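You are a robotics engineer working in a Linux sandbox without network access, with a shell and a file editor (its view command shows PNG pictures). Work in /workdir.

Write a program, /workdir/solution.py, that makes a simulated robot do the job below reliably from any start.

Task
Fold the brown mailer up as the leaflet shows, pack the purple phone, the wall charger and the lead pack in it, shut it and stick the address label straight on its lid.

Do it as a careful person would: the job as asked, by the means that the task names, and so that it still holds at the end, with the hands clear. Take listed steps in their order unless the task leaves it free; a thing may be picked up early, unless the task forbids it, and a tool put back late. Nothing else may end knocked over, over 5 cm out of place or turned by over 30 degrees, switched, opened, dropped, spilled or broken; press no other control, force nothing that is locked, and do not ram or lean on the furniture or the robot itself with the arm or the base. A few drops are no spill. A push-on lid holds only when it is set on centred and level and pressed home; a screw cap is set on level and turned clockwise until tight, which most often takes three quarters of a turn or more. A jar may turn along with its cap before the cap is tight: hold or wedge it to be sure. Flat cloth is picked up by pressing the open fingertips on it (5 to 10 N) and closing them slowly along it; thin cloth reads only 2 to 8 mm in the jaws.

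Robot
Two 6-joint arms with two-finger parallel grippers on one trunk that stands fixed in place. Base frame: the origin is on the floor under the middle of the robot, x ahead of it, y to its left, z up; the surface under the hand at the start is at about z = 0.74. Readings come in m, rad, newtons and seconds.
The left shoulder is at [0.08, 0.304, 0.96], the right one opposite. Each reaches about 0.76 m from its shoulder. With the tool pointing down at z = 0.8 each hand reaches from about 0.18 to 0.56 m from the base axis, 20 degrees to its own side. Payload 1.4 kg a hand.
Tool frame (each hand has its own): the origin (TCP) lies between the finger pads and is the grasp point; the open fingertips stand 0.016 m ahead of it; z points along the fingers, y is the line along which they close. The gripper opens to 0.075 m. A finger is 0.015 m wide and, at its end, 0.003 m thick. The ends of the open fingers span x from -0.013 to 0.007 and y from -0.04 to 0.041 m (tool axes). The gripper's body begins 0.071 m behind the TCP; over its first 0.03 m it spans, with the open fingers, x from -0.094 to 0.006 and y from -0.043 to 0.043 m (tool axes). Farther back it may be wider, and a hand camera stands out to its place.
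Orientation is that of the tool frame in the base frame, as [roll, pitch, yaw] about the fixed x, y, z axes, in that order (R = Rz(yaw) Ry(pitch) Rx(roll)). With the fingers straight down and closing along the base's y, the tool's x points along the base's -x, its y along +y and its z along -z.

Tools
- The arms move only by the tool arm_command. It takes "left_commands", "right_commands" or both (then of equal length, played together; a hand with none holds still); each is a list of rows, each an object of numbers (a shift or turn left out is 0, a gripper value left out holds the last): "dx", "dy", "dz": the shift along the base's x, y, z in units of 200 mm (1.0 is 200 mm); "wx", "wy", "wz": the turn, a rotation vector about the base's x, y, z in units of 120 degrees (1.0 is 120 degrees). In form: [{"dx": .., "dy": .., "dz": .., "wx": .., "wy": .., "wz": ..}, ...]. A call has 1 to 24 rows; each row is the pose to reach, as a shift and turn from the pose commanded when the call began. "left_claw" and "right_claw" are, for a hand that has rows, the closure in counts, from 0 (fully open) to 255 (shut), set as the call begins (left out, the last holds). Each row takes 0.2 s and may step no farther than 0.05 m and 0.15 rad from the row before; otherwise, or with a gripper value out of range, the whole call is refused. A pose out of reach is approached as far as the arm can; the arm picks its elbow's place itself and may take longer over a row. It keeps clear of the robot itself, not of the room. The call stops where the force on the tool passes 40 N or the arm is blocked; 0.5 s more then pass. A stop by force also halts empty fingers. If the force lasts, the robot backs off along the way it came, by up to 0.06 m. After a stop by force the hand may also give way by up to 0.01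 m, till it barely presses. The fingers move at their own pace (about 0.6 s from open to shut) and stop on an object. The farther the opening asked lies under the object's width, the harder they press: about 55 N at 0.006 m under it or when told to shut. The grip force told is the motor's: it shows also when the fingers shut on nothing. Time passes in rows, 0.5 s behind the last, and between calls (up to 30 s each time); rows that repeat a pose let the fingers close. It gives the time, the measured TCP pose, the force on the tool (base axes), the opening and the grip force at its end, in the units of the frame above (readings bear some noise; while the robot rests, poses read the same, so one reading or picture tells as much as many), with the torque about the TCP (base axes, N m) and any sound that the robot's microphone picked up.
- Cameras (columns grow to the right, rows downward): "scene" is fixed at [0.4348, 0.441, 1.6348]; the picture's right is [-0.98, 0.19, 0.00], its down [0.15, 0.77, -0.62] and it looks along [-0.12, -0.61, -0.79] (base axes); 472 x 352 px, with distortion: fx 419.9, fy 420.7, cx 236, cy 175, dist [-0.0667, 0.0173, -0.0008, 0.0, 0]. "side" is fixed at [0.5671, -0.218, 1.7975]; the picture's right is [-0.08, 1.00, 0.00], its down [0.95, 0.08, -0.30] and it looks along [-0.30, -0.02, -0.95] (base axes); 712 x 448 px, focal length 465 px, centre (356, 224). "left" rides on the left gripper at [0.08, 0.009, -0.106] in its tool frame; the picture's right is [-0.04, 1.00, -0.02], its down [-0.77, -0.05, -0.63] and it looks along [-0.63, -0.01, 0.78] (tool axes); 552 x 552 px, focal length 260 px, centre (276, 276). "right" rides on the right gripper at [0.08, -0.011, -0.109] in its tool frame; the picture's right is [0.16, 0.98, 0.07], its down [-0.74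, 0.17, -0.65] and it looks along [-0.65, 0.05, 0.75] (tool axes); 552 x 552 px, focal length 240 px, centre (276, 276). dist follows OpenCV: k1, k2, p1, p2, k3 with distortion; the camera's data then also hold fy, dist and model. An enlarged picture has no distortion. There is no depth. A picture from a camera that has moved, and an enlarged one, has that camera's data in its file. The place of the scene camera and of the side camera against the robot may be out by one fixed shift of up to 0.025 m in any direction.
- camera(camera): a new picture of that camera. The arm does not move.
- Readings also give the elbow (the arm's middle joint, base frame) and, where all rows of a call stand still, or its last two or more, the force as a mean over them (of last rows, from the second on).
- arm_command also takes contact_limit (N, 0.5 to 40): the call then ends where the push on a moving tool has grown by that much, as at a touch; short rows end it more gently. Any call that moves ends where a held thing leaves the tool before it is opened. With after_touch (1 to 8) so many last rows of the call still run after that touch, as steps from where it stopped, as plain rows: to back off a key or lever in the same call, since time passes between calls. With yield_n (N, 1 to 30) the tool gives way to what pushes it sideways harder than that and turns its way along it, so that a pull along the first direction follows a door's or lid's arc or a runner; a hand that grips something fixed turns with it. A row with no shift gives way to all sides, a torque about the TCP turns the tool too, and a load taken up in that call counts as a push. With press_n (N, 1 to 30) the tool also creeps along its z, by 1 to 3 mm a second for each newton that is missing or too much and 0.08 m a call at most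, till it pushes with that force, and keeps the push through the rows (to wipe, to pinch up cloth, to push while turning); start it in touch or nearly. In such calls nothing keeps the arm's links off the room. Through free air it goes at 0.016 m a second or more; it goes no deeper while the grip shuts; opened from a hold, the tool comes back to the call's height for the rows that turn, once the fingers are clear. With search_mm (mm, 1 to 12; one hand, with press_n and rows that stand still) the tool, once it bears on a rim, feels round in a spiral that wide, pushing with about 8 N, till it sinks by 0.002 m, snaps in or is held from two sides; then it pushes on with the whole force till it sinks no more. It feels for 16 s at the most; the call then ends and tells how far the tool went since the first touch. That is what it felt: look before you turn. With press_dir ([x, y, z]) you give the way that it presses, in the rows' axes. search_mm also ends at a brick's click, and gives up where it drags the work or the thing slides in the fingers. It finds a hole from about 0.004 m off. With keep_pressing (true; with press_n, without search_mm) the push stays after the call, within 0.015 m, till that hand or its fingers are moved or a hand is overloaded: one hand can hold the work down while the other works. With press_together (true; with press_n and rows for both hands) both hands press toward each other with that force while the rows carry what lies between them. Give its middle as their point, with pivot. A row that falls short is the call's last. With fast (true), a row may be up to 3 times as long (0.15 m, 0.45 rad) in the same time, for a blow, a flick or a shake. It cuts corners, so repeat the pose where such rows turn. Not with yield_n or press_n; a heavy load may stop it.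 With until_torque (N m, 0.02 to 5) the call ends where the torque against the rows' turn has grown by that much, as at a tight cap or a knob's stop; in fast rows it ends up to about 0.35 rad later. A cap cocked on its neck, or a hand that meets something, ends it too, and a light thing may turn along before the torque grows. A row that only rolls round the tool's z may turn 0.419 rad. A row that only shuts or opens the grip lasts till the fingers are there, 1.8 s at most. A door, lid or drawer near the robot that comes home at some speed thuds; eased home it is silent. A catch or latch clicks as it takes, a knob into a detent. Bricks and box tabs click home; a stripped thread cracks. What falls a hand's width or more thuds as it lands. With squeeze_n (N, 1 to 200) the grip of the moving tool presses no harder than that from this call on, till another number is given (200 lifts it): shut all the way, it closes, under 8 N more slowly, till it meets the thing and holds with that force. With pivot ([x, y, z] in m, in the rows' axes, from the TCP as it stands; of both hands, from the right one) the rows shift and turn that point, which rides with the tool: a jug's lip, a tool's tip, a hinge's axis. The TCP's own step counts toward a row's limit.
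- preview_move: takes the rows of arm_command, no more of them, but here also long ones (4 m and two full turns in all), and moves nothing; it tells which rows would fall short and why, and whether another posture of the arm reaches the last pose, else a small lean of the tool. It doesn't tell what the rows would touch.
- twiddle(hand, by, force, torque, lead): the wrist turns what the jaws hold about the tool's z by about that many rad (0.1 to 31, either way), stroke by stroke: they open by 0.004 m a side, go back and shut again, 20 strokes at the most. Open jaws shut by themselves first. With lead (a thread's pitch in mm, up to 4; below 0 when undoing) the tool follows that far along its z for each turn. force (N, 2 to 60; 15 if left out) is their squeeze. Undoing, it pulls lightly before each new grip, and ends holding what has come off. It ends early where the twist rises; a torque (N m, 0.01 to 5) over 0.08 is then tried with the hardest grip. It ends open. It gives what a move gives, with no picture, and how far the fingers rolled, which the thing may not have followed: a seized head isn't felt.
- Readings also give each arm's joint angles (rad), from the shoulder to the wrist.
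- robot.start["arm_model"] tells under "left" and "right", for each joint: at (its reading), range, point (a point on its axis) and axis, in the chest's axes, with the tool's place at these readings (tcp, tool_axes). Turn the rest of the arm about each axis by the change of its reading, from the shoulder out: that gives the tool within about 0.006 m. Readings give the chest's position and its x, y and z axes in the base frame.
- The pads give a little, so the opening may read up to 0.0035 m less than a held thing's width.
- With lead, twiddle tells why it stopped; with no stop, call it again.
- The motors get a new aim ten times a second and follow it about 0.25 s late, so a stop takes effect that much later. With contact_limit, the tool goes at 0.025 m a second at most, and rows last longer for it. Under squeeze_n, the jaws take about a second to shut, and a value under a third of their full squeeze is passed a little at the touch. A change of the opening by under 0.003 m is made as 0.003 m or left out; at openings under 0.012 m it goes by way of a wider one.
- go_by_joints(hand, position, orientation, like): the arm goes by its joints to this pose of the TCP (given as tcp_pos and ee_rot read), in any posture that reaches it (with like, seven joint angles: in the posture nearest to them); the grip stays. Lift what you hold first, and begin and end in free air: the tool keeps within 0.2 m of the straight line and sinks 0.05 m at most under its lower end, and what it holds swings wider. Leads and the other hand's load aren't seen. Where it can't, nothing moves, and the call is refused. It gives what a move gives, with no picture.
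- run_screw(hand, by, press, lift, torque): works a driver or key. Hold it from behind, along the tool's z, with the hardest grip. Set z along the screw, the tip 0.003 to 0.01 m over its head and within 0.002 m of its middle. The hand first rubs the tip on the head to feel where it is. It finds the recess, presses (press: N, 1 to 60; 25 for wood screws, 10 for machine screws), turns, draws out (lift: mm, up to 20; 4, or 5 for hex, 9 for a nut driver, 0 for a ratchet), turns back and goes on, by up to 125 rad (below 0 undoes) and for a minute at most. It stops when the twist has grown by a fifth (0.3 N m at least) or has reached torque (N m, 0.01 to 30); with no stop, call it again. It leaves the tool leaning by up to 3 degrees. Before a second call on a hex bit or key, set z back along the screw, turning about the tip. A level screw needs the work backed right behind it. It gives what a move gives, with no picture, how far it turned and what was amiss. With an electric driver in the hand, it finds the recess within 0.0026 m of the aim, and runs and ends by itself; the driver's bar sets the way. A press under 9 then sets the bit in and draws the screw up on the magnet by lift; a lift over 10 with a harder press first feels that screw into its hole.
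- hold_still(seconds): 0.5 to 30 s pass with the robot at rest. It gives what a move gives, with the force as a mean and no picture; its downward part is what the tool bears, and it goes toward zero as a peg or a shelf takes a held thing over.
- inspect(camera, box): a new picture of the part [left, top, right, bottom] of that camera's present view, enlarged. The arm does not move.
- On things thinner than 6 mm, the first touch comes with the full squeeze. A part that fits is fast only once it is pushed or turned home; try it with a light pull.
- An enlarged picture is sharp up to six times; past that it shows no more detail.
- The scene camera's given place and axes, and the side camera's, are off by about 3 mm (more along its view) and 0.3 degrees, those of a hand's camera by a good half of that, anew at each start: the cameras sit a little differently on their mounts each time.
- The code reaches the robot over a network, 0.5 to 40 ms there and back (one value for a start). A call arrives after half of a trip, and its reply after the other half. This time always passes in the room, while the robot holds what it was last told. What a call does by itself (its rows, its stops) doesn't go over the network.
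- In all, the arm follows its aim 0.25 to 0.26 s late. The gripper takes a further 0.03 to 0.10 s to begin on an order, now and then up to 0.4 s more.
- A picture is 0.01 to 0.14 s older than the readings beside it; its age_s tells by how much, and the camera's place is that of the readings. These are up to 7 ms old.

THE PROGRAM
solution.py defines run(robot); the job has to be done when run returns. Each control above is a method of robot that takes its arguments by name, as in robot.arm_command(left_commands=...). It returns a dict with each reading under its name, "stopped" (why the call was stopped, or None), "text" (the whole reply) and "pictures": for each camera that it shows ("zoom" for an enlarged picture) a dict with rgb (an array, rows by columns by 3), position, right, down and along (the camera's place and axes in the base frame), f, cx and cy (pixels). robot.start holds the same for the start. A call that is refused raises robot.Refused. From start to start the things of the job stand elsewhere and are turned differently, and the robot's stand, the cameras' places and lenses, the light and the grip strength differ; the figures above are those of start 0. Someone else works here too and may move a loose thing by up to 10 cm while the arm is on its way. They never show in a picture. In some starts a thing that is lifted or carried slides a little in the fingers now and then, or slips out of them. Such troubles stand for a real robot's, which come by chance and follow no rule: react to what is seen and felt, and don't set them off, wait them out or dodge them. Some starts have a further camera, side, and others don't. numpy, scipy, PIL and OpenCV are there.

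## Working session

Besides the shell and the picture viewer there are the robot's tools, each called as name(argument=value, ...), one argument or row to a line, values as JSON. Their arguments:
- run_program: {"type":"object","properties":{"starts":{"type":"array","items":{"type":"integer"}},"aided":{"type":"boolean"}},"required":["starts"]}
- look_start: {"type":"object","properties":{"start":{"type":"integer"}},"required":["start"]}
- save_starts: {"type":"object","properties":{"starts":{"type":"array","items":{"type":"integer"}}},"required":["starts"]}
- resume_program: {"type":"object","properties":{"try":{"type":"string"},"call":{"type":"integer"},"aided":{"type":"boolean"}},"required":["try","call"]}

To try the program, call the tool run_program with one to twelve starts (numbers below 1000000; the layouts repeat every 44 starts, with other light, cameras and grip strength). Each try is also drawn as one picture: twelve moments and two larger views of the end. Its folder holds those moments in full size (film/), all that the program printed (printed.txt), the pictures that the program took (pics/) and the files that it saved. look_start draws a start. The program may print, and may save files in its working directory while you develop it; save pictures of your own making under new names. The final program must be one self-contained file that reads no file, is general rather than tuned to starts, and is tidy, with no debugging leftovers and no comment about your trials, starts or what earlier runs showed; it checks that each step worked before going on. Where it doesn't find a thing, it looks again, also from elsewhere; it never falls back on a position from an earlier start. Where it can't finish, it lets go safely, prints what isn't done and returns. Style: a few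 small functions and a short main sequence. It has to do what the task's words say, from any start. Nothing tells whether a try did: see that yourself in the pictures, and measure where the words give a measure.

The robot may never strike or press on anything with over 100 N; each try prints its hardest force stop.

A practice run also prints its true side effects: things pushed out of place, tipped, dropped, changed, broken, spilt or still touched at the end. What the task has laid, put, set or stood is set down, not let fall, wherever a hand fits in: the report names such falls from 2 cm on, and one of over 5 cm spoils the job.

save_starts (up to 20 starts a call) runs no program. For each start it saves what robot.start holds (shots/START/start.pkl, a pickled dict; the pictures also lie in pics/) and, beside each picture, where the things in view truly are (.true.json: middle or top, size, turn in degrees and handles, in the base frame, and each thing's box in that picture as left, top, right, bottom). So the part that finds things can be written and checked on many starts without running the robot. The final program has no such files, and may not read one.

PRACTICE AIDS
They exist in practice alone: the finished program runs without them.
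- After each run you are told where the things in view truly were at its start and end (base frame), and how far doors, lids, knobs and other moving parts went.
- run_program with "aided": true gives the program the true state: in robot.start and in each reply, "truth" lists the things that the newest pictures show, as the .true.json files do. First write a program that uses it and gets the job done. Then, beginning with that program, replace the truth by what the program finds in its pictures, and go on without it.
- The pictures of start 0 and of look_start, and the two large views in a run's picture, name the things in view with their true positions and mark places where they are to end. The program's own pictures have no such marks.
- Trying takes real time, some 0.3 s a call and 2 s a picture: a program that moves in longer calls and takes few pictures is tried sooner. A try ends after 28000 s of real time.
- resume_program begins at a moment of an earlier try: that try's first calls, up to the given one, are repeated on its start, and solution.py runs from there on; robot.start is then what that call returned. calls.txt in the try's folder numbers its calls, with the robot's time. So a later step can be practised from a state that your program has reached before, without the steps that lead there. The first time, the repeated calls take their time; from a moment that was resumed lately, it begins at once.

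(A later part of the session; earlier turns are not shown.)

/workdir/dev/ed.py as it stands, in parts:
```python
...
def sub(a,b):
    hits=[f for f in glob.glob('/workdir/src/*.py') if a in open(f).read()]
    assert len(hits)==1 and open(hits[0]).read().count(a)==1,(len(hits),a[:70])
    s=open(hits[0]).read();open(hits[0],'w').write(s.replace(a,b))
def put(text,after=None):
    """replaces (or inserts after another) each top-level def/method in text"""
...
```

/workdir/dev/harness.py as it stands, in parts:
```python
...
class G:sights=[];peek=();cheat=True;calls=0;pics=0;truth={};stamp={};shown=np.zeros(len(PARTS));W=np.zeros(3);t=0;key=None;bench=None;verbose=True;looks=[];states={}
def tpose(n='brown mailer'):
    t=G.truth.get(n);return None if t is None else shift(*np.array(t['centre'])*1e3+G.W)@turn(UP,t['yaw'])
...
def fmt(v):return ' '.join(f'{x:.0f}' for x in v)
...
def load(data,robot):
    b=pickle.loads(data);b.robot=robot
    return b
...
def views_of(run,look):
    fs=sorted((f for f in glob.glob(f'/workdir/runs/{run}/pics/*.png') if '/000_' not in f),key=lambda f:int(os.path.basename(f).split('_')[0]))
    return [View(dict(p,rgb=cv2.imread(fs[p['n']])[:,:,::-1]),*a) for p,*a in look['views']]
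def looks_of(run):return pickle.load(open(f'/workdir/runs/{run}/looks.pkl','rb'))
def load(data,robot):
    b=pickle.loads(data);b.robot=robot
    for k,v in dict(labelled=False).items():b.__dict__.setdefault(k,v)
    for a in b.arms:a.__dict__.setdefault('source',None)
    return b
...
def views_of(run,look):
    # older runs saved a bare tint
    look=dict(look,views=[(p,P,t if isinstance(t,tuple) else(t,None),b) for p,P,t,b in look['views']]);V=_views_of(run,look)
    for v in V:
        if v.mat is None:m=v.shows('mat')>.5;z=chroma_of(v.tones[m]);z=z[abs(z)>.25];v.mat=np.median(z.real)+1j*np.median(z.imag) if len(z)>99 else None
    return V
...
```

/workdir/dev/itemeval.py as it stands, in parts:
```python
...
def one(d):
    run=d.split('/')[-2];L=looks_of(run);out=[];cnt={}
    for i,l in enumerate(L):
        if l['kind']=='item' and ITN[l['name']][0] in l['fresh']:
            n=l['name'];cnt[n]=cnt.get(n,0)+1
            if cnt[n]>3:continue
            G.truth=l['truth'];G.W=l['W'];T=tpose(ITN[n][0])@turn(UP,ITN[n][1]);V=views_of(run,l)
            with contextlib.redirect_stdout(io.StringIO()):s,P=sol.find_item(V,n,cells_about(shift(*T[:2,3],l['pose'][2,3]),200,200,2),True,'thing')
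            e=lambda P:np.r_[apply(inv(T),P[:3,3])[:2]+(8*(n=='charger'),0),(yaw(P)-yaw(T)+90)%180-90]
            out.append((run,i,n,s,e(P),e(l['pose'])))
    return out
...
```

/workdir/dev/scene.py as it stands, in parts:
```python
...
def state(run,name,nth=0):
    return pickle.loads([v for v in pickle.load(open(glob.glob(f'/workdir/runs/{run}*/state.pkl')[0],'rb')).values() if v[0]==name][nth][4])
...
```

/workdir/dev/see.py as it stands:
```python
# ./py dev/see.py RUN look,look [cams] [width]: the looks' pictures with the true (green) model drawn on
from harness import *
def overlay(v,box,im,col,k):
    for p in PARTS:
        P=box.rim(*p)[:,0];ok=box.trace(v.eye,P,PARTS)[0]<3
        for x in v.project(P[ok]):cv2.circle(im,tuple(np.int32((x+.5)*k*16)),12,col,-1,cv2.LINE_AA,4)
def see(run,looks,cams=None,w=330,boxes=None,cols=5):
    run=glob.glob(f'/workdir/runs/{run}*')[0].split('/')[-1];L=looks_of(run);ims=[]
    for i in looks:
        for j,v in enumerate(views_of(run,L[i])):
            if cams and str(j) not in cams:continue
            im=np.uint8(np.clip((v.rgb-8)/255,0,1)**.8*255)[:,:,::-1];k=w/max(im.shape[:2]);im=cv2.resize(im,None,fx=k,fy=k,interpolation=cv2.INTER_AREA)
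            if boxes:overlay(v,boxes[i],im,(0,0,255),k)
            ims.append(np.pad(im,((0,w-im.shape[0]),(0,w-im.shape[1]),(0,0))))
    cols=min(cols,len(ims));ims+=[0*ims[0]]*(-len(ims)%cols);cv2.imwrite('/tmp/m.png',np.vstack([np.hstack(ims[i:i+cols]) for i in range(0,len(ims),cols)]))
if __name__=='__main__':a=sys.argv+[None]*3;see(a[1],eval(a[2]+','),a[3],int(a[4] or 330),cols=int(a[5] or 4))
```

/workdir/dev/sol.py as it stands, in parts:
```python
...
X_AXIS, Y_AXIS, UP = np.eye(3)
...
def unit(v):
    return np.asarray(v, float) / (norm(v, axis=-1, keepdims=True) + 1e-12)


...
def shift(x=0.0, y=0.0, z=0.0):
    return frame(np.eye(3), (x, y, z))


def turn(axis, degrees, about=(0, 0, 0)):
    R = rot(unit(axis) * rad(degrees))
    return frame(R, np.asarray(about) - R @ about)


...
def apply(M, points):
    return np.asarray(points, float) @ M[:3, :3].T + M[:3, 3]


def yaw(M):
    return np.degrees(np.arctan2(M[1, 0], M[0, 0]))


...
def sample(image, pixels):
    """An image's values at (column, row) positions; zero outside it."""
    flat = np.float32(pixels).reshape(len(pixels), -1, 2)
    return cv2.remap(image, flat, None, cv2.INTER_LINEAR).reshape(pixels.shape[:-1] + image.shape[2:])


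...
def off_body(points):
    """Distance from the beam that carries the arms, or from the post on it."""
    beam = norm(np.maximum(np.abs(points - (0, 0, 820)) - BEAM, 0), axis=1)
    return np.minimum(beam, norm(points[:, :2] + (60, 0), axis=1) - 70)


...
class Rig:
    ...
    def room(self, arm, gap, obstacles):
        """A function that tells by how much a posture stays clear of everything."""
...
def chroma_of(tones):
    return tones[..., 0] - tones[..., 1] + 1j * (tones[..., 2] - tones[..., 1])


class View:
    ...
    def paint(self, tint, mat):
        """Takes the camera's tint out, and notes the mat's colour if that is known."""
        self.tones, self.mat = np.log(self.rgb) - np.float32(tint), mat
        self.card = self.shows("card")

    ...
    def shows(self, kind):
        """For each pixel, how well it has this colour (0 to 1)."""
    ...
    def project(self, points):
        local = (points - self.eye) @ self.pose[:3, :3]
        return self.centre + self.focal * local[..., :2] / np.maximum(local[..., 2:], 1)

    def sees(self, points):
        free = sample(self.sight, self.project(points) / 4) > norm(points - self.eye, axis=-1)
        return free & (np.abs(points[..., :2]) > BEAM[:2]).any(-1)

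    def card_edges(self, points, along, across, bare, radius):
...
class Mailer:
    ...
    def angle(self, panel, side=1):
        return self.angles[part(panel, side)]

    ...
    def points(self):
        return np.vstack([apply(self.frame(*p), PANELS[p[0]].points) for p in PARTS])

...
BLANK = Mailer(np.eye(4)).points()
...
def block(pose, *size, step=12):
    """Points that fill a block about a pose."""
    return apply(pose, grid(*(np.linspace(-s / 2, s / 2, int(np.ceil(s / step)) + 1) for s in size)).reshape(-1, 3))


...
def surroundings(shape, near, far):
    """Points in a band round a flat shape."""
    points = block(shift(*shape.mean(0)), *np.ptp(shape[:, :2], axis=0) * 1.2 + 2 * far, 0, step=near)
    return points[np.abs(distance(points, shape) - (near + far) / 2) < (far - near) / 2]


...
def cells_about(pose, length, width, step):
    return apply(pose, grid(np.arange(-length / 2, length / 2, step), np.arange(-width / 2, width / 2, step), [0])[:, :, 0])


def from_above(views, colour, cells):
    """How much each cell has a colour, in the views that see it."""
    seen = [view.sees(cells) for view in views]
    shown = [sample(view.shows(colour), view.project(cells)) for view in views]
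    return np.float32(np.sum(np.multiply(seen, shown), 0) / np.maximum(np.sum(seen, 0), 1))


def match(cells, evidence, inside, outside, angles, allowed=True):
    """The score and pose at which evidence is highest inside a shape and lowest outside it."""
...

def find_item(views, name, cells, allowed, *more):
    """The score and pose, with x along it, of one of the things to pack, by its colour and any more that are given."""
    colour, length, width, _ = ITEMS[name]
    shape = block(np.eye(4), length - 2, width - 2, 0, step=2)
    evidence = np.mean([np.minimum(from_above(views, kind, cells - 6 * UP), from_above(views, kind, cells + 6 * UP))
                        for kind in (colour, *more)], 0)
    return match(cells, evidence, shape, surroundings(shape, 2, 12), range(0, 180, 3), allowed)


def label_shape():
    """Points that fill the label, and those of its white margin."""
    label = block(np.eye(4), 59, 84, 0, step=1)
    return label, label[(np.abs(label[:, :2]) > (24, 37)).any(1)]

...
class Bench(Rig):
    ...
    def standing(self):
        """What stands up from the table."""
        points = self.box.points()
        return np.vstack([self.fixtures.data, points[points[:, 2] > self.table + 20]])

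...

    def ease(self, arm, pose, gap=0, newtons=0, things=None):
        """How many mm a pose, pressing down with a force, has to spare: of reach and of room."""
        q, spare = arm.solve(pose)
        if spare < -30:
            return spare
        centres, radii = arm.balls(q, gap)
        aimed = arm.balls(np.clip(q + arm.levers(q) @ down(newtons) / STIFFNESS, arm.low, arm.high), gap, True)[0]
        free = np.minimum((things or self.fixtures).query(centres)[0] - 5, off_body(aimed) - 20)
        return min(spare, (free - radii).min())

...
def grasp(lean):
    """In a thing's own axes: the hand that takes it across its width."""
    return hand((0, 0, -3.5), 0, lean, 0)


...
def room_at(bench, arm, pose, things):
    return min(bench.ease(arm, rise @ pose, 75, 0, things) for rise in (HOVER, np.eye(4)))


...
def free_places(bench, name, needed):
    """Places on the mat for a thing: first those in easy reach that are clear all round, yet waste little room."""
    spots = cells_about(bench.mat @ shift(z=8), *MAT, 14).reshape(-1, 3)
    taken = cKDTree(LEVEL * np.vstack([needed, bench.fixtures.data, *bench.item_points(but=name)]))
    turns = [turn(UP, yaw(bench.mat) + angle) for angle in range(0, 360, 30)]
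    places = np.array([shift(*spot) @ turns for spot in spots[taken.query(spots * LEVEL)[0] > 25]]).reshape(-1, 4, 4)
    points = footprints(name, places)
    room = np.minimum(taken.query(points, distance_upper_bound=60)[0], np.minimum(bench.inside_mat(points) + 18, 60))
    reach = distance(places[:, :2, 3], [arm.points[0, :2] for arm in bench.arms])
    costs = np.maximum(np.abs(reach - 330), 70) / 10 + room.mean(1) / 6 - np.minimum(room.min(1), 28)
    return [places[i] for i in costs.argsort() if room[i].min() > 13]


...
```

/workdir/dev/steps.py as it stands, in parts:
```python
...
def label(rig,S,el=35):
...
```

```bash
cd /workdir && sed -i 's/if cnt\[n\]>3:continue/if cnt[n]>7:continue/' dev/itemeval.py && time ./py dev/itemeval.py '1[01][78]' && ./py - <<'E'
from ed import *
sub('''        free = sample(self.sight, self.project(points) / 4) > norm(points - self.eye, axis=-1)
        return free & (np.abs(points[..., :2]) > BEAM[:2]).any(-1)
''','''        rays = self.eye - points
        free = sample(self.sight, self.project(points) / 4) > norm(rays, axis=-1)
        for height in (790, 850):
            share = np.clip((height - points[..., 2:]) / np.maximum(rays[..., 2:], 1), 0, 1)
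            free &= (np.abs(points + share * rays)[..., :2] > BEAM[:2]).any(-1)
        return free
''')
put('''def from_above(views, colour, cells):
    """How much each cell has a colour, in the views that see it; steep views count more."""
    weights = [view.sees(cells) * unit(view.eye - cells)[..., 2] ** 2 for view in views]
    shown = [sample(view.shows(colour), view.project(cells)) for view in views]
    return np.float32(np.sum(np.multiply(weights, shown), 0) / np.maximum(np.sum(weights, 0), 0.02))
''')
E
./build; time ./py dev/itemeval.py '1[01][78]'; grep -n "from_above" src/* | cut -c1-170
```

```text
phone 75 [41.3 45.2 54. ] new [4.4 3.8 2.  6.4 5.8 3. ] old [4.8 4.3 2.  6.8 6.9 4. ]
lead pack 78 [40.5 45.6 64.4] new [ 4.4  3.9  3.  14.6  6.  88. ] old [ 5.3  4.5  4.  16.4  6.5 90. ]
charger 84 [36.6 48.3 70.6] new [  7.7  19.7   4.  100.8 110.4  63. ] old [ 3.7  4.8  3.   6.4  7.7 17. ]
107_start310 7 lead pack 0.65 [4. 6. 3.]
107_start326 7 lead pack 0.75 [-10.4  -2.8  -2. ]
107_start326 8 charger 0.73 [ 6.7  7.1 -1. ]
107_start326 9 charger 0.71 [-100.8    6.1   44. ]
118_start226 76 charger 0.53 [-20.8 105.3 -26. ]
118_start315 61 charger 0.70 [ 82.5 -71.4   2. ]
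118_start348 8 charger 0.37 [   5.9 -110.4   41. ]
118_start354 7 lead pack 0.57 [4. 6. 3.]
118_start364 18 charger 0.57 [  8.1 -82.6   4. ]
118_start364 59 lead pack 0.40 [-14.6   4.2  79. ]
118_start364 62 lead pack 0.51 [-13.7  -3.7  88. ]
118_start364 63 charger 0.56 [  8.1 -82.6   4. ]
118_start364 66 lead pack 0.51 [-13.7  -3.7  88. ]
118_start364 67 charger 0.56 [  8.1 -82.6   4. ]
118_start364 71 charger 0.57 [  8.1 -82.6   4. ]
118_start364 75 charger 0.56 [  8.1 -82.6   4. ]
118_start372 62 charger 0.63 [-96.8  25.1 -63. ]
phone 75 [46.7 51.9 59.1] new [4.4 3.8 2.  5.9 5.8 3. ] old [4.8 4.3 2.  6.8 6.9 4. ]
lead pack 78 [42.7 50.9 71. ] new [ 4.1  3.2  3.  13.9  6.  88. ] old [ 5.3  4.5  4.  16.4  6.5 90. ]
charger 84 [36.1 52.8 76.9] new [  6.1   6.8   4.  100.8 110.4  44. ] old [ 3.7  4.8  3.   6.4  7.7 17. ]
107_start310 7 lead pack 0.69 [4. 6. 3.]
107_start326 7 lead pack 0.77 [-10.4  -2.8  -2. ]
107_start326 8 charger 0.80 [ 6.7  7.1 -1. ]
107_start326 9 charger 0.73 [-100.8    6.1   44. ]
118_start226 76 charger 0.52 [-20.8 105.3 -26. ]
118_start315 61 charger 0.59 [ 82.5 -71.4   2. ]
118_start348 8 charger 0.36 [   5.9 -110.4   41. ]
118_start354 7 lead pack 0.60 [4. 6. 3.]
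118_start364 18 charger 0.59 [  6.1 -82.9   7. ]
118_start364 62 lead pack 0.49 [-13.9  -1.7  88. ]
118_start364 63 charger 0.59 [  6.1 -82.9   4. ]
118_start364 66 lead pack 0.50 [-13.9  -1.7  88. ]
118_start364 67 charger 0.57 [  6.1 -82.9   4. ]
118_start364 71 charger 0.60 [  6.1 -82.9   4. ]
118_start364 75 charger 0.59 [  6.1 -82.9   4. ]
src/5_survey.py:35:def from_above(views, colour, cells):
src/5_survey.py:62:    evidence = sum(weight * from_above([view], kind, cells) for kind, weight in (("card", 1), ("thing", 0.3), ("mat", -1)))
src/5_survey.py:70:    return match(cells, from_above(views, "mat", cells), border, surroundings(mat, 5, 30), range(-60, 60))
src/5_survey.py:77:    foot = match(cells, from_above(views, "pale", cells), margin, before, np.arange(-12, 12, 0.5))[1]
src/5_survey.py:86:    evidence = np.mean([np.minimum(from_above(views, kind, cells - 6 * UP), from_above(views, kind, cells + 6 * UP))
src/5_survey.py:101:    evidence = from_above(views, "white", cells) - from_above(views, "dark", cells)
src/5_survey.py:109:    return max((match(cells, from_above([view], "white", cells), margin, band, range(-30, 31)) for view in views),
src/90_things.py:58:    if arrived and from_above([bench.cameras.look(arm.name)], colour, face).mean() > 0.2:
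real	0m23.600s
user	0m44.493s
sys	0m0.754s

real	0m24.700s
user	0m47.072s
sys	0m0.542s
```

```bash
cd /workdir && cat > /tmp/a.py <<'E'
from harness import *
import harness;harness.keep=lambda *a,**k:0
run='118_start364';L=looks_of(run)[62];V=views_of(run,L);G.truth=L['truth'];G.W=L['W']
T=tpose('lead pack')
cells=cells_about(shift(*T[:2,3],752.6),160,160,1)
ev=[np.hstack([a:=from_above(V,k,cells-6*UP),b:=from_above(V,k,cells+6*UP),np.minimum(a,b)]) for k in('lead pack','thing')]
cv2.imwrite('/tmp/m.png',cv2.resize((np.vstack(ev)*255).astype('uint8'),None,fx=1.5,fy=1.5))
E
./py /tmp/a.py
```

```text
(no output)
```

View /tmp/m.png

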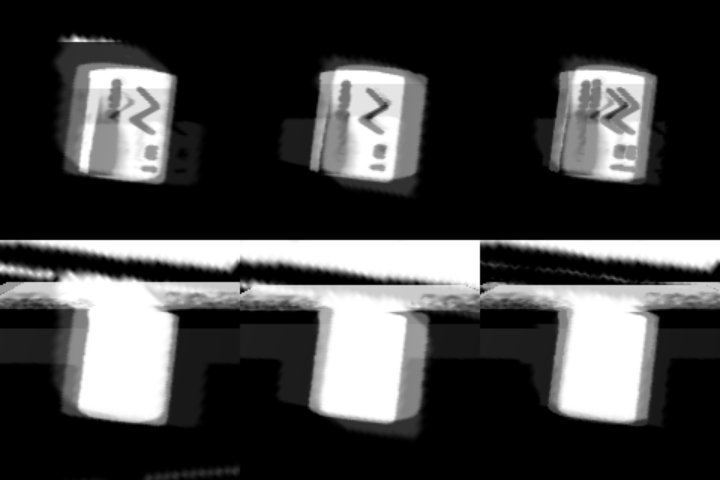

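```bash
cd /workdir && ./py - <<'E'
from ed import *
put('''def find_item(views, name, cells, allowed, *more):
    """The score and pose, with x along it, of one of the things to pack, by its colour and any more that are given."""
    def evidence(points, power):
        return np.mean([np.minimum(from_above(views, kind, points - 6 * UP), from_above(views, kind, points + 6 * UP)) ** power
                        for kind in (colour, *more)], 0)

    colour, length, width, _ = ITEMS[name]
    shape = block(np.eye(4), length - 2, width - 2, 0, step=2)
    pattern = shape, surroundings(shape, 2, 12), range(0, 180, 3)
    score, pose = match(cells, evidence(cells, 1), *pattern, allowed)
    near = cells_about(shift(*pose[:3, 3]), 200, 200, 2)
    return score, match(near, evidence(near, 3), *pattern, norm(near - pose[:3, 3], axis=2) < 22)[1]
''')
E
./build; sed -i 's/,200,200,2),True,/,200,200,2),norm(cells_about(np.eye(4),200,200,2),axis=2)<45,/' dev/itemeval.py; ./py dev/itemeval.py '1[01][578]'
```

```text
phone 109 [46.7 51.8 59. ] new [6.  3.8 2.  8.  5.8 3. ] old [6.5 4.1 2.  7.2 6.9 4. ]
lead pack 109 [42.7 52.6 72.3] new [ 4.2  4.1  3.  10.4  6.   7. ] old [ 8.5  4.9  4.  16.4  6.5 90. ]
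charger 114 [32.1 51.5 76.5] new [4.1 5.5 3.  6.7 8.6 5. ] old [ 4.8  5.4  3.   6.5  8.2 17. ]
105_start106 7 lead pack 0.78 [-10.  -0.  -2.]
105_start106 11 lead pack 0.68 [-10.4  -2.8  -2. ]
105_start106 18 charger 0.58 [-0.2  6.  -1. ]
105_start221 8 charger 0.72 [-1.5 -7.4  5. ]
105_start221 22 charger 0.71 [-1.5 -7.4 -1. ]
105_start221 56 lead pack 0.64 [9.9 1.2 2. ]
105_start221 57 charger 0.56 [-3.  -8.6  2. ]
105_start221 71 charger 0.73 [-1.5 -7.4 -1. ]
107_start310 7 lead pack 0.69 [4. 6. 3.]
107_start326 7 lead pack 0.77 [-10.4  -2.8  -2. ]
107_start326 8 charger 0.80 [ 6.7  7.1 -1. ]
118_start226 76 charger 0.36 [-0.  -2.8  1. ]
118_start348 8 charger 0.32 [-0.3  3.4 -1. ]
118_start354 7 lead pack 0.60 [4. 6. 3.]
```

```bash
cd /workdir && ./py - <<'E'
from ed import *
sub("def ease(self, arm, pose, gap=0, newtons=0, things=None):","def ease(self, arm, pose, gap=0, newtons=0, things=None, berth=20):")
sub("off_body(aimed) - 20)","off_body(aimed) - berth)")
sub("bench.ease(arm, rise @ pose, 75, 0, things) for","bench.ease(arm, rise @ pose, 75, 0, things, 32) for")
sub("""    costs = np.maximum(np.abs(reach - 330), 70) / 10 + room.mean(1) / 6 - np.minimum(room.min(1), 28)
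""","""    strain = np.maximum(np.abs(reach - 330), 70) + np.maximum(260 - places[:, 0, 3], 0)
    costs = strain / 10 + room.mean(1) / 6 - np.minimum(room.min(1), 28)
""")
E
./build; ./last 226 140 160 118; ./last 361 186 196 118; ./last 372 395 412 118 | tail -12; grep -h "ITEM[6-9] " runs/118_start348/log.txt;  ./py dev/see.py 118_start348 8 0123 450 4
```

```text
#140 lift_front14 |r g75/0 f1 0 1 p46 -85 41
#143 lift_front15 LOOK17 [388 5 -95] : e0 1 -0 q0.81 ~
#147 lift_front4 LOOK18 [388 5 -95] : e0 1 -0 q0.83 ~
#148 lift_front6 |r g75/0 f0 0 0 p48 -86 11
#149 lift_front7 |r g75/0 f-3 1 -18 p54 -90 0
#150 lift_front10 [385 5 -96] |r g64/2 f-3 1 -18 p56 -85 -0
#151 lift_front10 [385 5 -95] |r g54/5 f-3 1 -17 p55 -86 0
#152 lift_front11 F=28 |r g54/6 f-1 0 -13 p54 -86 1
 ! stopped in row 8 (right hand): the held thing left the tool
#154 lift_front12 F=70 |r g53/0 f0 1 -11 p54 -73 19
 ! stopped in row 1 (right hand): the force on the tool passed its limit at 40 N (the readings are from after the stop); the commande
#155 lift_front13 F=36 |r g75/0 f0 0 0 p53 -79 29
TROUBLE in raise_front_wall 155 Trouble: stopped in row 1 (right hand): the force on the tool passed its limit at 40 N (the readings are from after the stop)
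#156 let_go4 |l g20/0 f0 0 0 p-234 -115 281
#157 let_go4 |l g34/0 f0 0 0 p-233 -115 281
#158 let_go4 |l g34/0 f0 0 0 p-233 -116 281
#159 let_go4 |r g75/0 f0 0 0 p53 -79 30
#160 let_go4 |r g75/0 f1 1 1 p52 -80 30
#189 lift_front4 LOOK22 [382 1 -95] : e0 0 -1 q0.80 ~
#190 lift_front6 |r g75/0 f-1 0 -1 p48 -86 11
#191 lift_front7 |r g75/0 f-3 1 -18 p53 -91 -1
#192 lift_front10 [378 1 -95] |r g64/2 f-2 1 -17 p53 -86 -1
 ! stopped in row 2 (right hand): the force on the tool passed its limit at 51 N (the readings are from after the stop); the commande
#193 lift_front10 [382 1 -96] |r g54/1 f0 0 0 p52 -87 3
TROUBLE in raise_front_wall 193 Trouble: stopped in row 2 (right hand): the force on the tool passed its limit at 51 N (the readings are from after the stop)
#194 let_go4 |l g20/0 f0 0 0 p-240 -119 283
#195 let_go4 |l g34/0 f0 0 0 p-240 -120 283
#196 let_go4 |l g34/0 f0 0 0 p-240 -120 283
 ! stopped in row 4 (right hand): the held thing left the tool
#401 roll_in4 [383 7 -89] rt=73 ri=106 |r g17/0 f0 -2 3 p90 4 24
#402 roll_in4 |r g11/0 f0 0 0 p90 2 26
 ! stopped in row 4 (right hand): the held thing left the tool
#404 roll_in4 |r g6/2 f0 -1 3 p91 2 26
#405 roll_in4 rt=82 ri=98 |r g8/12 f0 -1 0 p91 1 26
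#406 roll_in4 rt=86 ri=94 |r g14/8 f0 -1 2 p93 -3 20
#407 roll_in4 |r g17/0 f0 0 0 p92 -1 22
#408 roll_in5 |r g17/0 f0 -1 2 p94 0 22
#409 roll_in5 |r g31/0 f0 0 0 p93 0 23
#410 roll_in5 |r g31/0 f0 0 0 p92 0 23
#411 roll_in6 |r g31/0 f0 -1 1 p89 2 89
#66 ITEM6 phone 0.60 e-1 -3 0
#66 ITEM7 lead  0.52 e-3 -4 2
#66 ITEM8 charg 0.36 e9 -2 2
#72 ITEM9 charg 0.66 e-7 1 -1
```

View /tmp/m.png

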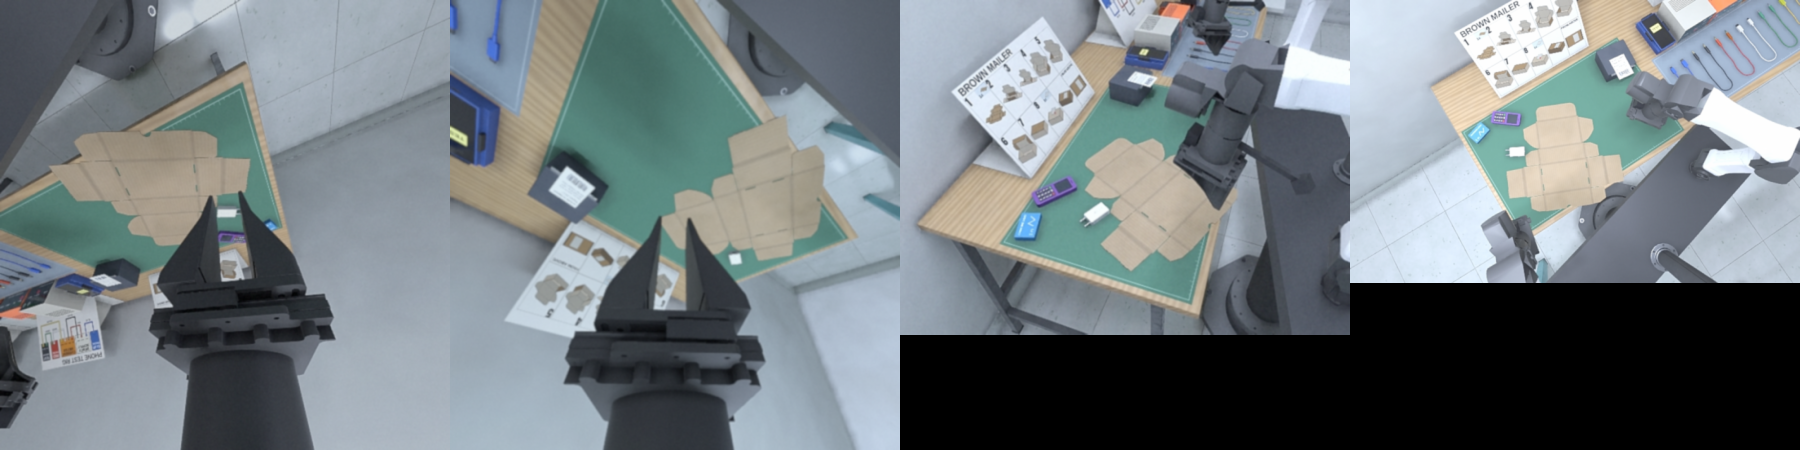

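```bash
cd /workdir && cat > dev/white.py <<'E'
from harness import *
def one(d):
    run=d.split('/')[-2];out=[]
    for i,l in enumerate(looks_of(run)):
        if l['kind']=='item' and l['name']=='charger' and 'wall charger' in l['truth']:
            G.truth=l['truth'];G.W=l['W'];T=tpose('wall charger');B=tpose();pts=block(T@shift(-8,0,8),36,16,0,step=4);cp=apply(B,BLANK)
            for v in views_of(run,l)[:4]:
                if v.sees(pts).all() and v.sees(cp).sum()>50:
                    t=np.median(sample(v.tones,v.project(pts)),0);c=np.median(sample(v.tones,v.project(cp[v.sees(cp)])),0);raw=np.median(sample(v.rgb,v.project(cp[v.sees(cp)])),0)
                    z=chroma_of(t);out.append((sample(v.shows('white'),v.project(pts)).mean(),run,abs(z),np.angle(z,deg=1),t[2],abs(chroma_of(c)),c[2],sample(v.card,v.project(pts)).mean(),sample(v.card,v.project(cp[v.sees(cp)])).mean(),raw,np.median(sample(v.rgb,v.project(pts)),0)))
            break
    return out
if __name__=='__main__':
    from multiprocessing import Pool
    with Pool(2) as p:R=sum(p.map(one,sorted(glob.glob(f'/workdir/runs/{sys.argv[1]}*/looks.pkl')),1),[])
    R.sort(key=lambda r:r[0]);print(len(R),np.percentile([r[0] for r in R],[5,10,25,50])*100,'blue',np.percentile([r[4] for r in R],[0,5,25,50,100])*100)
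    for r in R[:14]:print('%.2f %s ch%.2f %.0f blue%.2f | card ch%.2f blue%.2f | ascard %.2f card %.2f'%r[:9],fmt(r[9]),'/',fmt(r[10]))
E
./py dev/white.py '1[01][123578]'
```

```text
86 [ 77.2  94.1  99.9 100. ] blue [14.7 36.8 49.7 58.4 87.9]
0.37 118_start348 ch0.17 -65 blue0.30 | card ch0.31 blue-0.23 | ascard 0.85 card 0.94 181 170 154 / 253 262 262
0.40 118_start348 ch0.17 -57 blue0.15 | card ch0.30 blue-0.24 | ascard 0.82 card 0.94 216 201 179 / 263 263 263
0.57 107_start338 ch0.15 92 blue0.68 | card ch0.30 blue-0.12 | ascard 0.00 card 0.88 196 168 112 / 248 253 250
0.69 107_start317 ch0.14 68 blue0.53 | card ch0.30 blue-0.24 | ascard 0.00 card 0.93 201 179 122 / 263 263 262
0.75 102_start95 ch0.14 -107 blue0.37 | card ch0.30 blue-0.25 | ascard 0.00 card 0.94 185 147 130 / 247 242 240
0.85 105_start221 ch0.07 -94 blue0.48 | card ch0.31 blue-0.29 | ascard 0.00 card 0.91 176 142 120 / 261 253 258
0.89 118_start348 ch0.13 -66 blue0.24 | card ch0.30 blue-0.36 | ascard 0.32 card 0.93 160 154 138 / 226 245 250
0.90 101_start61 ch0.02 6 blue0.60 | card ch0.30 blue-0.20 | ascard 0.00 card 0.93 156 127 102 / 234 221 228
0.92 102_start107 ch0.11 117 blue0.59 | card ch0.31 blue-0.28 | ascard 0.00 card 0.91 191 153 106 / 257 258 254
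0.96 101_start55 ch0.06 -82 blue0.57 | card ch0.30 blue-0.17 | ascard 0.04 card 0.92 150 132 109 / 221 228 230
0.98 107_start338 ch0.10 93 blue0.81 | card ch0.30 blue-0.25 | ascard 0.00 card 0.93 151 129 87 / 255 262 249
0.98 118_start361 ch0.03 8 blue0.61 | card ch0.31 blue-0.25 | ascard 0.00 card 0.89 139 121 94 / 218 219 220
0.98 102_start118 ch0.01 -76 blue0.62 | card ch0.31 blue-0.30 | ascard 0.00 card 0.90 139 113 87 / 228 221 216
0.99 105_start106 ch0.06 -59 blue0.38 | card ch0.31 blue-0.32 | ascard 0.00 card 0.94 136 119 93 / 191 196 187
```

```bash
cd /workdir && ./py - <<'E'
from ed import *
sub('''        """Takes the camera's tint out, and notes the mat's colour if that is known."""
        self.tones, self.mat = np.log(self.rgb) - np.float32(tint), mat
''','''        """Takes the camera's tint out of all but burnt-out pixels, and notes the mat's colour if that is known."""
        glare = np.clip((self.rgb.min(2, keepdims=True) - 235) / 20, 0, 1)
        self.tones, self.mat = (np.log(self.rgb) - np.float32(tint)) * (1 - glare) + 0.5 * glare, mat
''')
E
./build; ./py dev/white.py '1[01][123578]' | head -5;  ./py dev/itemeval.py '1[01][578]' | head -3; ./last 372 411 426 118; ./show Mailer.is_rolled; grep -n -A4 "def is_rolled\|def roll" src/4_mailer.py; grep -n "thud" -B2 -A2 runs/118_start226/log.txt | cut -c1-150; time ./py dev/shotsurvey.py | tail
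```

```text
86 [ 93.2  98.7 100.  100. ] blue [23.6 40.4 50.  51.  87.9]
0.84 107_start338 ch0.01 143 blue0.50 | card ch0.30 blue-0.12 | ascard 0.00 card 0.88 196 168 112 / 248 253 250
0.85 105_start221 ch0.00 -90 blue0.50 | card ch0.31 blue-0.29 | ascard 0.00 card 0.91 176 142 120 / 261 253 258
0.89 118_start348 ch0.13 -66 blue0.24 | card ch0.30 blue-0.36 | ascard 0.32 card 0.93 160 154 138 / 226 245 250
0.90 101_start61 ch0.02 6 blue0.60 | card ch0.30 blue-0.20 | ascard 0.00 card 0.93 156 127 102 / 234 221 228
phone 109 [46.7 51.8 59. ] new [6.  3.8 2.  8.  5.8 3. ] old [6.5 4.1 2.  7.2 6.9 4. ]
lead pack 109 [42.7 52.6 72.3] new [ 4.2  4.1  3.  10.4  6.   7. ] old [ 8.5  4.9  4.  16.4  6.5 90. ]
charger 114 [35.6 51.7 77.6] new [4.1 5.5 3.  6.7 7.4 5. ] old [ 4.8  5.4  3.   6.5  8.2 17. ]
#411 roll_in6 |r g31/0 f0 -1 1 p89 2 89
#415 roll_in7 LOOK46 [383 7 -89] : e-0 -2 0 rbe-7 rt-24 ri-33 q0.74 ~
TROUBLE in fold_right_side 411 Trouble: the right side wall does not stay rolled in
#416 let_go4 [383 6 -90] |l g1/50 f-1 0 1 p-51 -59 46
#417 let_go4 |l g30/0 f1 0 -1 p-53 -58 46
#418 let_go4 [383 8 -90] |l g30/0 f1 0 0 p-89 -58 78
#419 let_go4 |r g31/0 f0 0 0 p91 3 90
#420 let_go4 |r g45/0 f0 0 0 p90 1 89
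#421 let_go4 |r g45/0 f0 0 -1 p88 -27 129
87:    def roll(self, side):
88-        """How far the inner wall is folded over against the outer one."""
89-        return self.angle("top", side) + self.angle("inner", side)
90-
91:    def is_rolled(self, side):
92-        return self.angle("outer", side) > 75 and self.roll(side) > 140
93-
94-    def frame(self, panel, side=1):
95-        return self.pose @ np.diag([side, 1, 1, 1]) @ fold(panel, *(self.angle(p, side) for p in lineage(panel)))
264-#464 pack/carry11 |r g52/8 f0 0 0 p344 -38 5
265-#465 pack/carry13 |r g50/6 f0 0 1 p343 -41 37
266:  ! heard: thud
267-  ! stopped in row 13 (right hand): the held thing left the tool; the commanded pose is now the measured one
268-#469 pack/carry19 |r g14/0 f0 0 0 p0 8 95
[[ 43. 141.  44.  56.  54.]
 [ 59. 166.  69.  76.  69.]
 [ 68. 180.  81.  80.  75.]]
real	4m58.288s
user	4m57.878s
sys	0m0.352s
```

```bash
cd /workdir && awk '/^#/{c=substr($1,2)+0} c>=412&&c<=530' runs/118_start226/log.txt | sed -E 's/ +/ /g' | grep -vE "carry(13|19|20)|ITEM" | cut -c1-130; grep -c "held thing left" runs/1[01]*/log.txt | head -0; grep -h -A1 "carry11" runs/1[01][578]*/log.txt | grep -oE "g[0-9]+/[0-9]+" | paste - - | sort | uniq -c | sort -k2 | awk '{printf "%s>%s ",$2,$3}'
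```

```text
#414 achieve/pack9 LOOK53 [382 2 -89] : e1 0 0 q0.72 ~
#421 pack/carry8 |r g75/0 f0 0 -1 p347 -35 5
#422 pack/carry11 |r g53/10 f0 0 0 p347 -35 5
 ! stopped in row 3 (right hand): the held thing left the tool; the commanded pose is now the measured one
#436 achieve/pack9 LOOK59 [382 2 -89] : e0 1 -0 q0.69 ~
#442 pack/carry8 |r g75/0 f0 0 -1 p346 -38 5
#443 pack/carry11 |r g53/9 f0 0 1 p346 -39 4
 ! stopped in row 3 (right hand): the held thing left the tool; the commanded pose is now the measured one
#457 achieve/pack9 LOOK65 [382 2 -89] : e0 1 -0 q0.69 ~
#463 pack/carry8 |r g75/0 f0 0 -1 p343 -40 6
#464 pack/carry11 |r g52/8 f0 0 0 p344 -38 5
 ! heard: thud
 ! stopped in row 13 (right hand): the held thing left the tool; the commanded pose is now the measured one
#480 achieve/pack9 LOOK71 [382 2 -89] : e0 1 -0 q0.69 ~
#486 pack/carry8 |r g74/0 f0 0 0 p253 -19 5
#487 pack/carry11 |r g48/8 f0 0 0 p254 -17 5
#491 pack/carry17 |r g48/7 f0 1 -4 p1 3 8
#497 achieve/pack9 LOOK73 [383 2 -90] : e-0 2 1 q0.73 ~
#503 pack/carry8 |l g75/0 f0 0 0 p-273 161 3
#504 pack/carry11 |l g48/13 f0 -1 3 p-273 160 -1
#508 pack/carry17 |l g47/10 f0 0 -1 p-6 4 18
#514 achieve/pack9 LOOK75 [383 2 -90] : e-1 1 1 q0.77 ~
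#528 achieve/pack9 LOOK80 [383 2 -90] : e-1 1 0 q0.69 ~
g0/19>g0/19 g0/44>g44/0 g16/11>g16/12 g33/11>g33/10 g33/11>g33/12 g33/9>g33/8 g34/10>g34/10 g34/10>g34/11 g34/10>g41/0 g34/10>g46/0 g34/10>g48/11 g34/10>g48/17 g34/10>g50/8 g34/11>g34/10 g34/11>g34/11 g34/11>g34/12 g34/11>g44/0 g34/11>g45/0 g34/11>g48/14 g34/11>g48/16 g34/11>g48/6 g34/12>g34/12 g34/12>g47/11 g34/12>g48/14 g34/12>g48/17 g34/12>g48/6 g34/12>g48/7 g34/6>g34/6 g34/7>g34/7 g34/9>g34/8 g34/9>g34/9 g34/9>g44/0 g34/9>g48/14 g34/9>g48/16 g36/10>g47/11 g42/0>g34/12 g44/0>g34/10 g44/0>g34/11 g44/0>g34/12 g44/0>g34/9 g45/0>g34/10 g45/0>g34/11 g45/0>g34/12 g45/0>g34/6 g45/0>g36/10 g47/0>g34/9 g47/10>g47/10 g47/10>g47/9 g47/10>g48/14 g47/10>g52/6 g47/11>g45/0 g47/11>g47/10 g47/12>g0/44 g47/12>g38/0 g47/12>g47/0 g47/13>g44/0 g47/13>g47/12 g47/14>g47/12 g47/14>g47/13 g48/10>g44/0 g48/10>g45/0 g48/10>g48/9 g48/10>g51/11 g48/11>g38/0 g48/11>g44/0 g48/11>g45/0 g48/11>g47/12 g48/11>g48/10 g48/11>g48/11 g48/11>g48/12 g48/11>g48/6 g48/11>g49/5 g48/11>g50/0 g48/12>g44/0 g48/12>g47/14 g48/12>g47/15 g48/12>g48/12 g48/12>g48/14 g48/12>g48/15 g48/12>g48/17 g48/13>g47/10 g48/13>g48/12 g48/13>g48/13 g48/14>g47/11 g48/14>g47/12 g48/14>g48/10 g48/14>g48/11 g48/14>g48/12 g48/14>g48/9 g48/15>g48/11 g48/16>g48/12 g48/16>g48/8 g48/17>g48/12 g48/6>g44/0 g48/6>g48/5 g48/6>g48/6 g48/6>g48/7 g48/7>g47/13 g48/7>g48/16 g48/7>g48/6 g48/7>g48/7 g48/8>g48/7 g48/8>g48/8 g49/0>g47/10 g49/10>g49/10 g49/8>g48/7 g50/0>g34/9 g50/0>g48/11 g50/8>g48/12 g50/8>g50/8 g51/10>g51/10 g51/11>g45/0 g51/8>g49/8 g52/8>g50/6 g52/8>g52/8 g53/10>g53/9 g53/8>g53/7 
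```

```bash
cd /workdir && grep -E "ITEM.* phone" runs/118_start226/log.txt | tr '\n' ';'; echo; grep -E "carry(8|17) " runs/118_start226/log.txt | head -8 | cut -c1-90; cat > /tmp/a.py <<'E'
from harness import *
run='118_start226'
for v in pickle.load(open(f'/workdir/runs/{run}/state.pkl','rb')).values():
    if v[0]=='place_for_packing' and v[1]<500:
        b=pickle.loads(v[-1]);P=b.items['phone'];print(P[:3,3],yaw(P),b.label[:3,3]);th=cKDTree(b.standing())
        for lean in(-20,-10,0,10,20,30):print(lean,[[round(room_at(b,b.right,P@turn(UP,a+s)@grasp(lean),th)) for s in(-36,-18,0,18,36)] for a in(0,180)])
E
./py /tmp/a.py; grep -E "carry11 .*g(5[0-9]|3[6-9])/" runs/1[01]*/log.txt | cut -c6-70
```

```text
#59 ITEM6 phone 0.58 e2 -1 -0;#102 ITEM13 phone 0.55 e4 -1 3;#172 ITEM22 phone 0.56 e-1 -1 -0;#420 ITEM54 phone 0.50 e-3 1 -0;#433 ITEM56 phone 0.54 e-2 1 2;#441 ITEM60 phone 0.53 e2 -1 -1;#454 ITEM62 phone 0.57 e-3 -0 1;#462 ITEM66 phone 0.53 e-3 2 1;#477 ITEM68 phone 0.63 e-3 1 -0;#485 ITEM72 phone 0.62 e-3 1 -0;
#65 relocate/carry8 |l g74/0 f0 0 1 p-175 57 5
#70 relocate/carry17 |l g33/10 f2 1 -4 p353 10 6
#78 relocate/carry8 |l g75/0 f0 0 0 p-113 205 5
#82 relocate/carry17 |l g48/10 f-1 2 -3 p-266 91 1
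#103 relocate/carry8 |r g75/0 f0 0 0 p-247 -129 4
#108 relocate/carry17 |r g48/6 f0 1 -4 p355 -9 4
#421 pack/carry8 |r g75/0 f0 0 -1 p347 -35 5
#442 pack/carry8 |r g75/0 f0 0 -1 p346 -38 5
[ 349.8 -344.7  752.6] 27.999999999972477 [ 476.6 -384.7  819.6]
-20 [[-200, -109, -24, 38, 27], [-14, -16, -11, 12, 25]]
-10 [[-200, -118, -39, 33, 22], [-10, -11, -8, 13, 23]]
0 [[-200, -127, -55, 14, 20], [-3, -11, -10, 8, 21]]
10 [[-201, -136, -72, -7, 22], [6, -3, 0, 13, 20]]
20 [[-201, -146, -89, -30, 21], [20, 10, 13, 19, 21]]
30 [[-202, -155, -106, -53, 6], [21, 25, 23, 22, 21]]
102_start101/log.txt:#446 park/carry11 |l g50/0 f0 0 1 p-235 -132
102_start88/log.txt:#666 park/carry11 |l g51/0 f0 0 1 p-164 86 5
105_start106/log.txt:#164 relocate/carry11 |r g38/0 f0 0 0 p2 11 
105_start221/log.txt:#449 pack/carry11 |l g50/0 f0 0 -1 p-290 -11
105_start233/log.txt:#66 relocate/carry11 |l g50/0 f0 0 1 p-172 -
105_start233/log.txt:#438 pack/carry11 |r g52/8 f0 0 1 p254 -173 
105_start88/log.txt:#486 pack/carry11 |r g52/6 f0 0 -1 p382 -70 5
107_start310/log.txt:#102 relocate/carry11 |l g51/10 f1 0 1 p319 
107_start310/log.txt:#521 pack/carry11 |r g53/8 f0 0 0 p405 -64 4
107_start310/log.txt:#542 pack/carry11 |r g36/10 f0 0 0 p441 -125
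107_start326/log.txt:#91 relocate/carry11 |r g50/8 f0 -1 1 p-219 
107_start326/log.txt:#646 pack/carry11 |r g50/8 f0 0 1 p336 51 4
118_start226/log.txt:#422 pack/carry11 |r g53/10 f0 0 0 p347 -35 
118_start226/log.txt:#443 pack/carry11 |r g53/9 f0 0 1 p346 -39 4
118_start226/log.txt:#464 pack/carry11 |r g52/8 f0 0 0 p344 -38 5
118_start348/log.txt:#537 pack/carry11 |r g50/0 f0 0 0 p280 -90 3
118_start354/log.txt:#542 pack/carry11 |r g51/11 f0 0 1 p404 -65 
118_start361/log.txt:#543 pack/carry11 |l g38/0 f0 0 -1 p-281 -4 
118_start364/log.txt:#515 pack/carry11 |r g51/8 f0 0 0 p452 -222 
```

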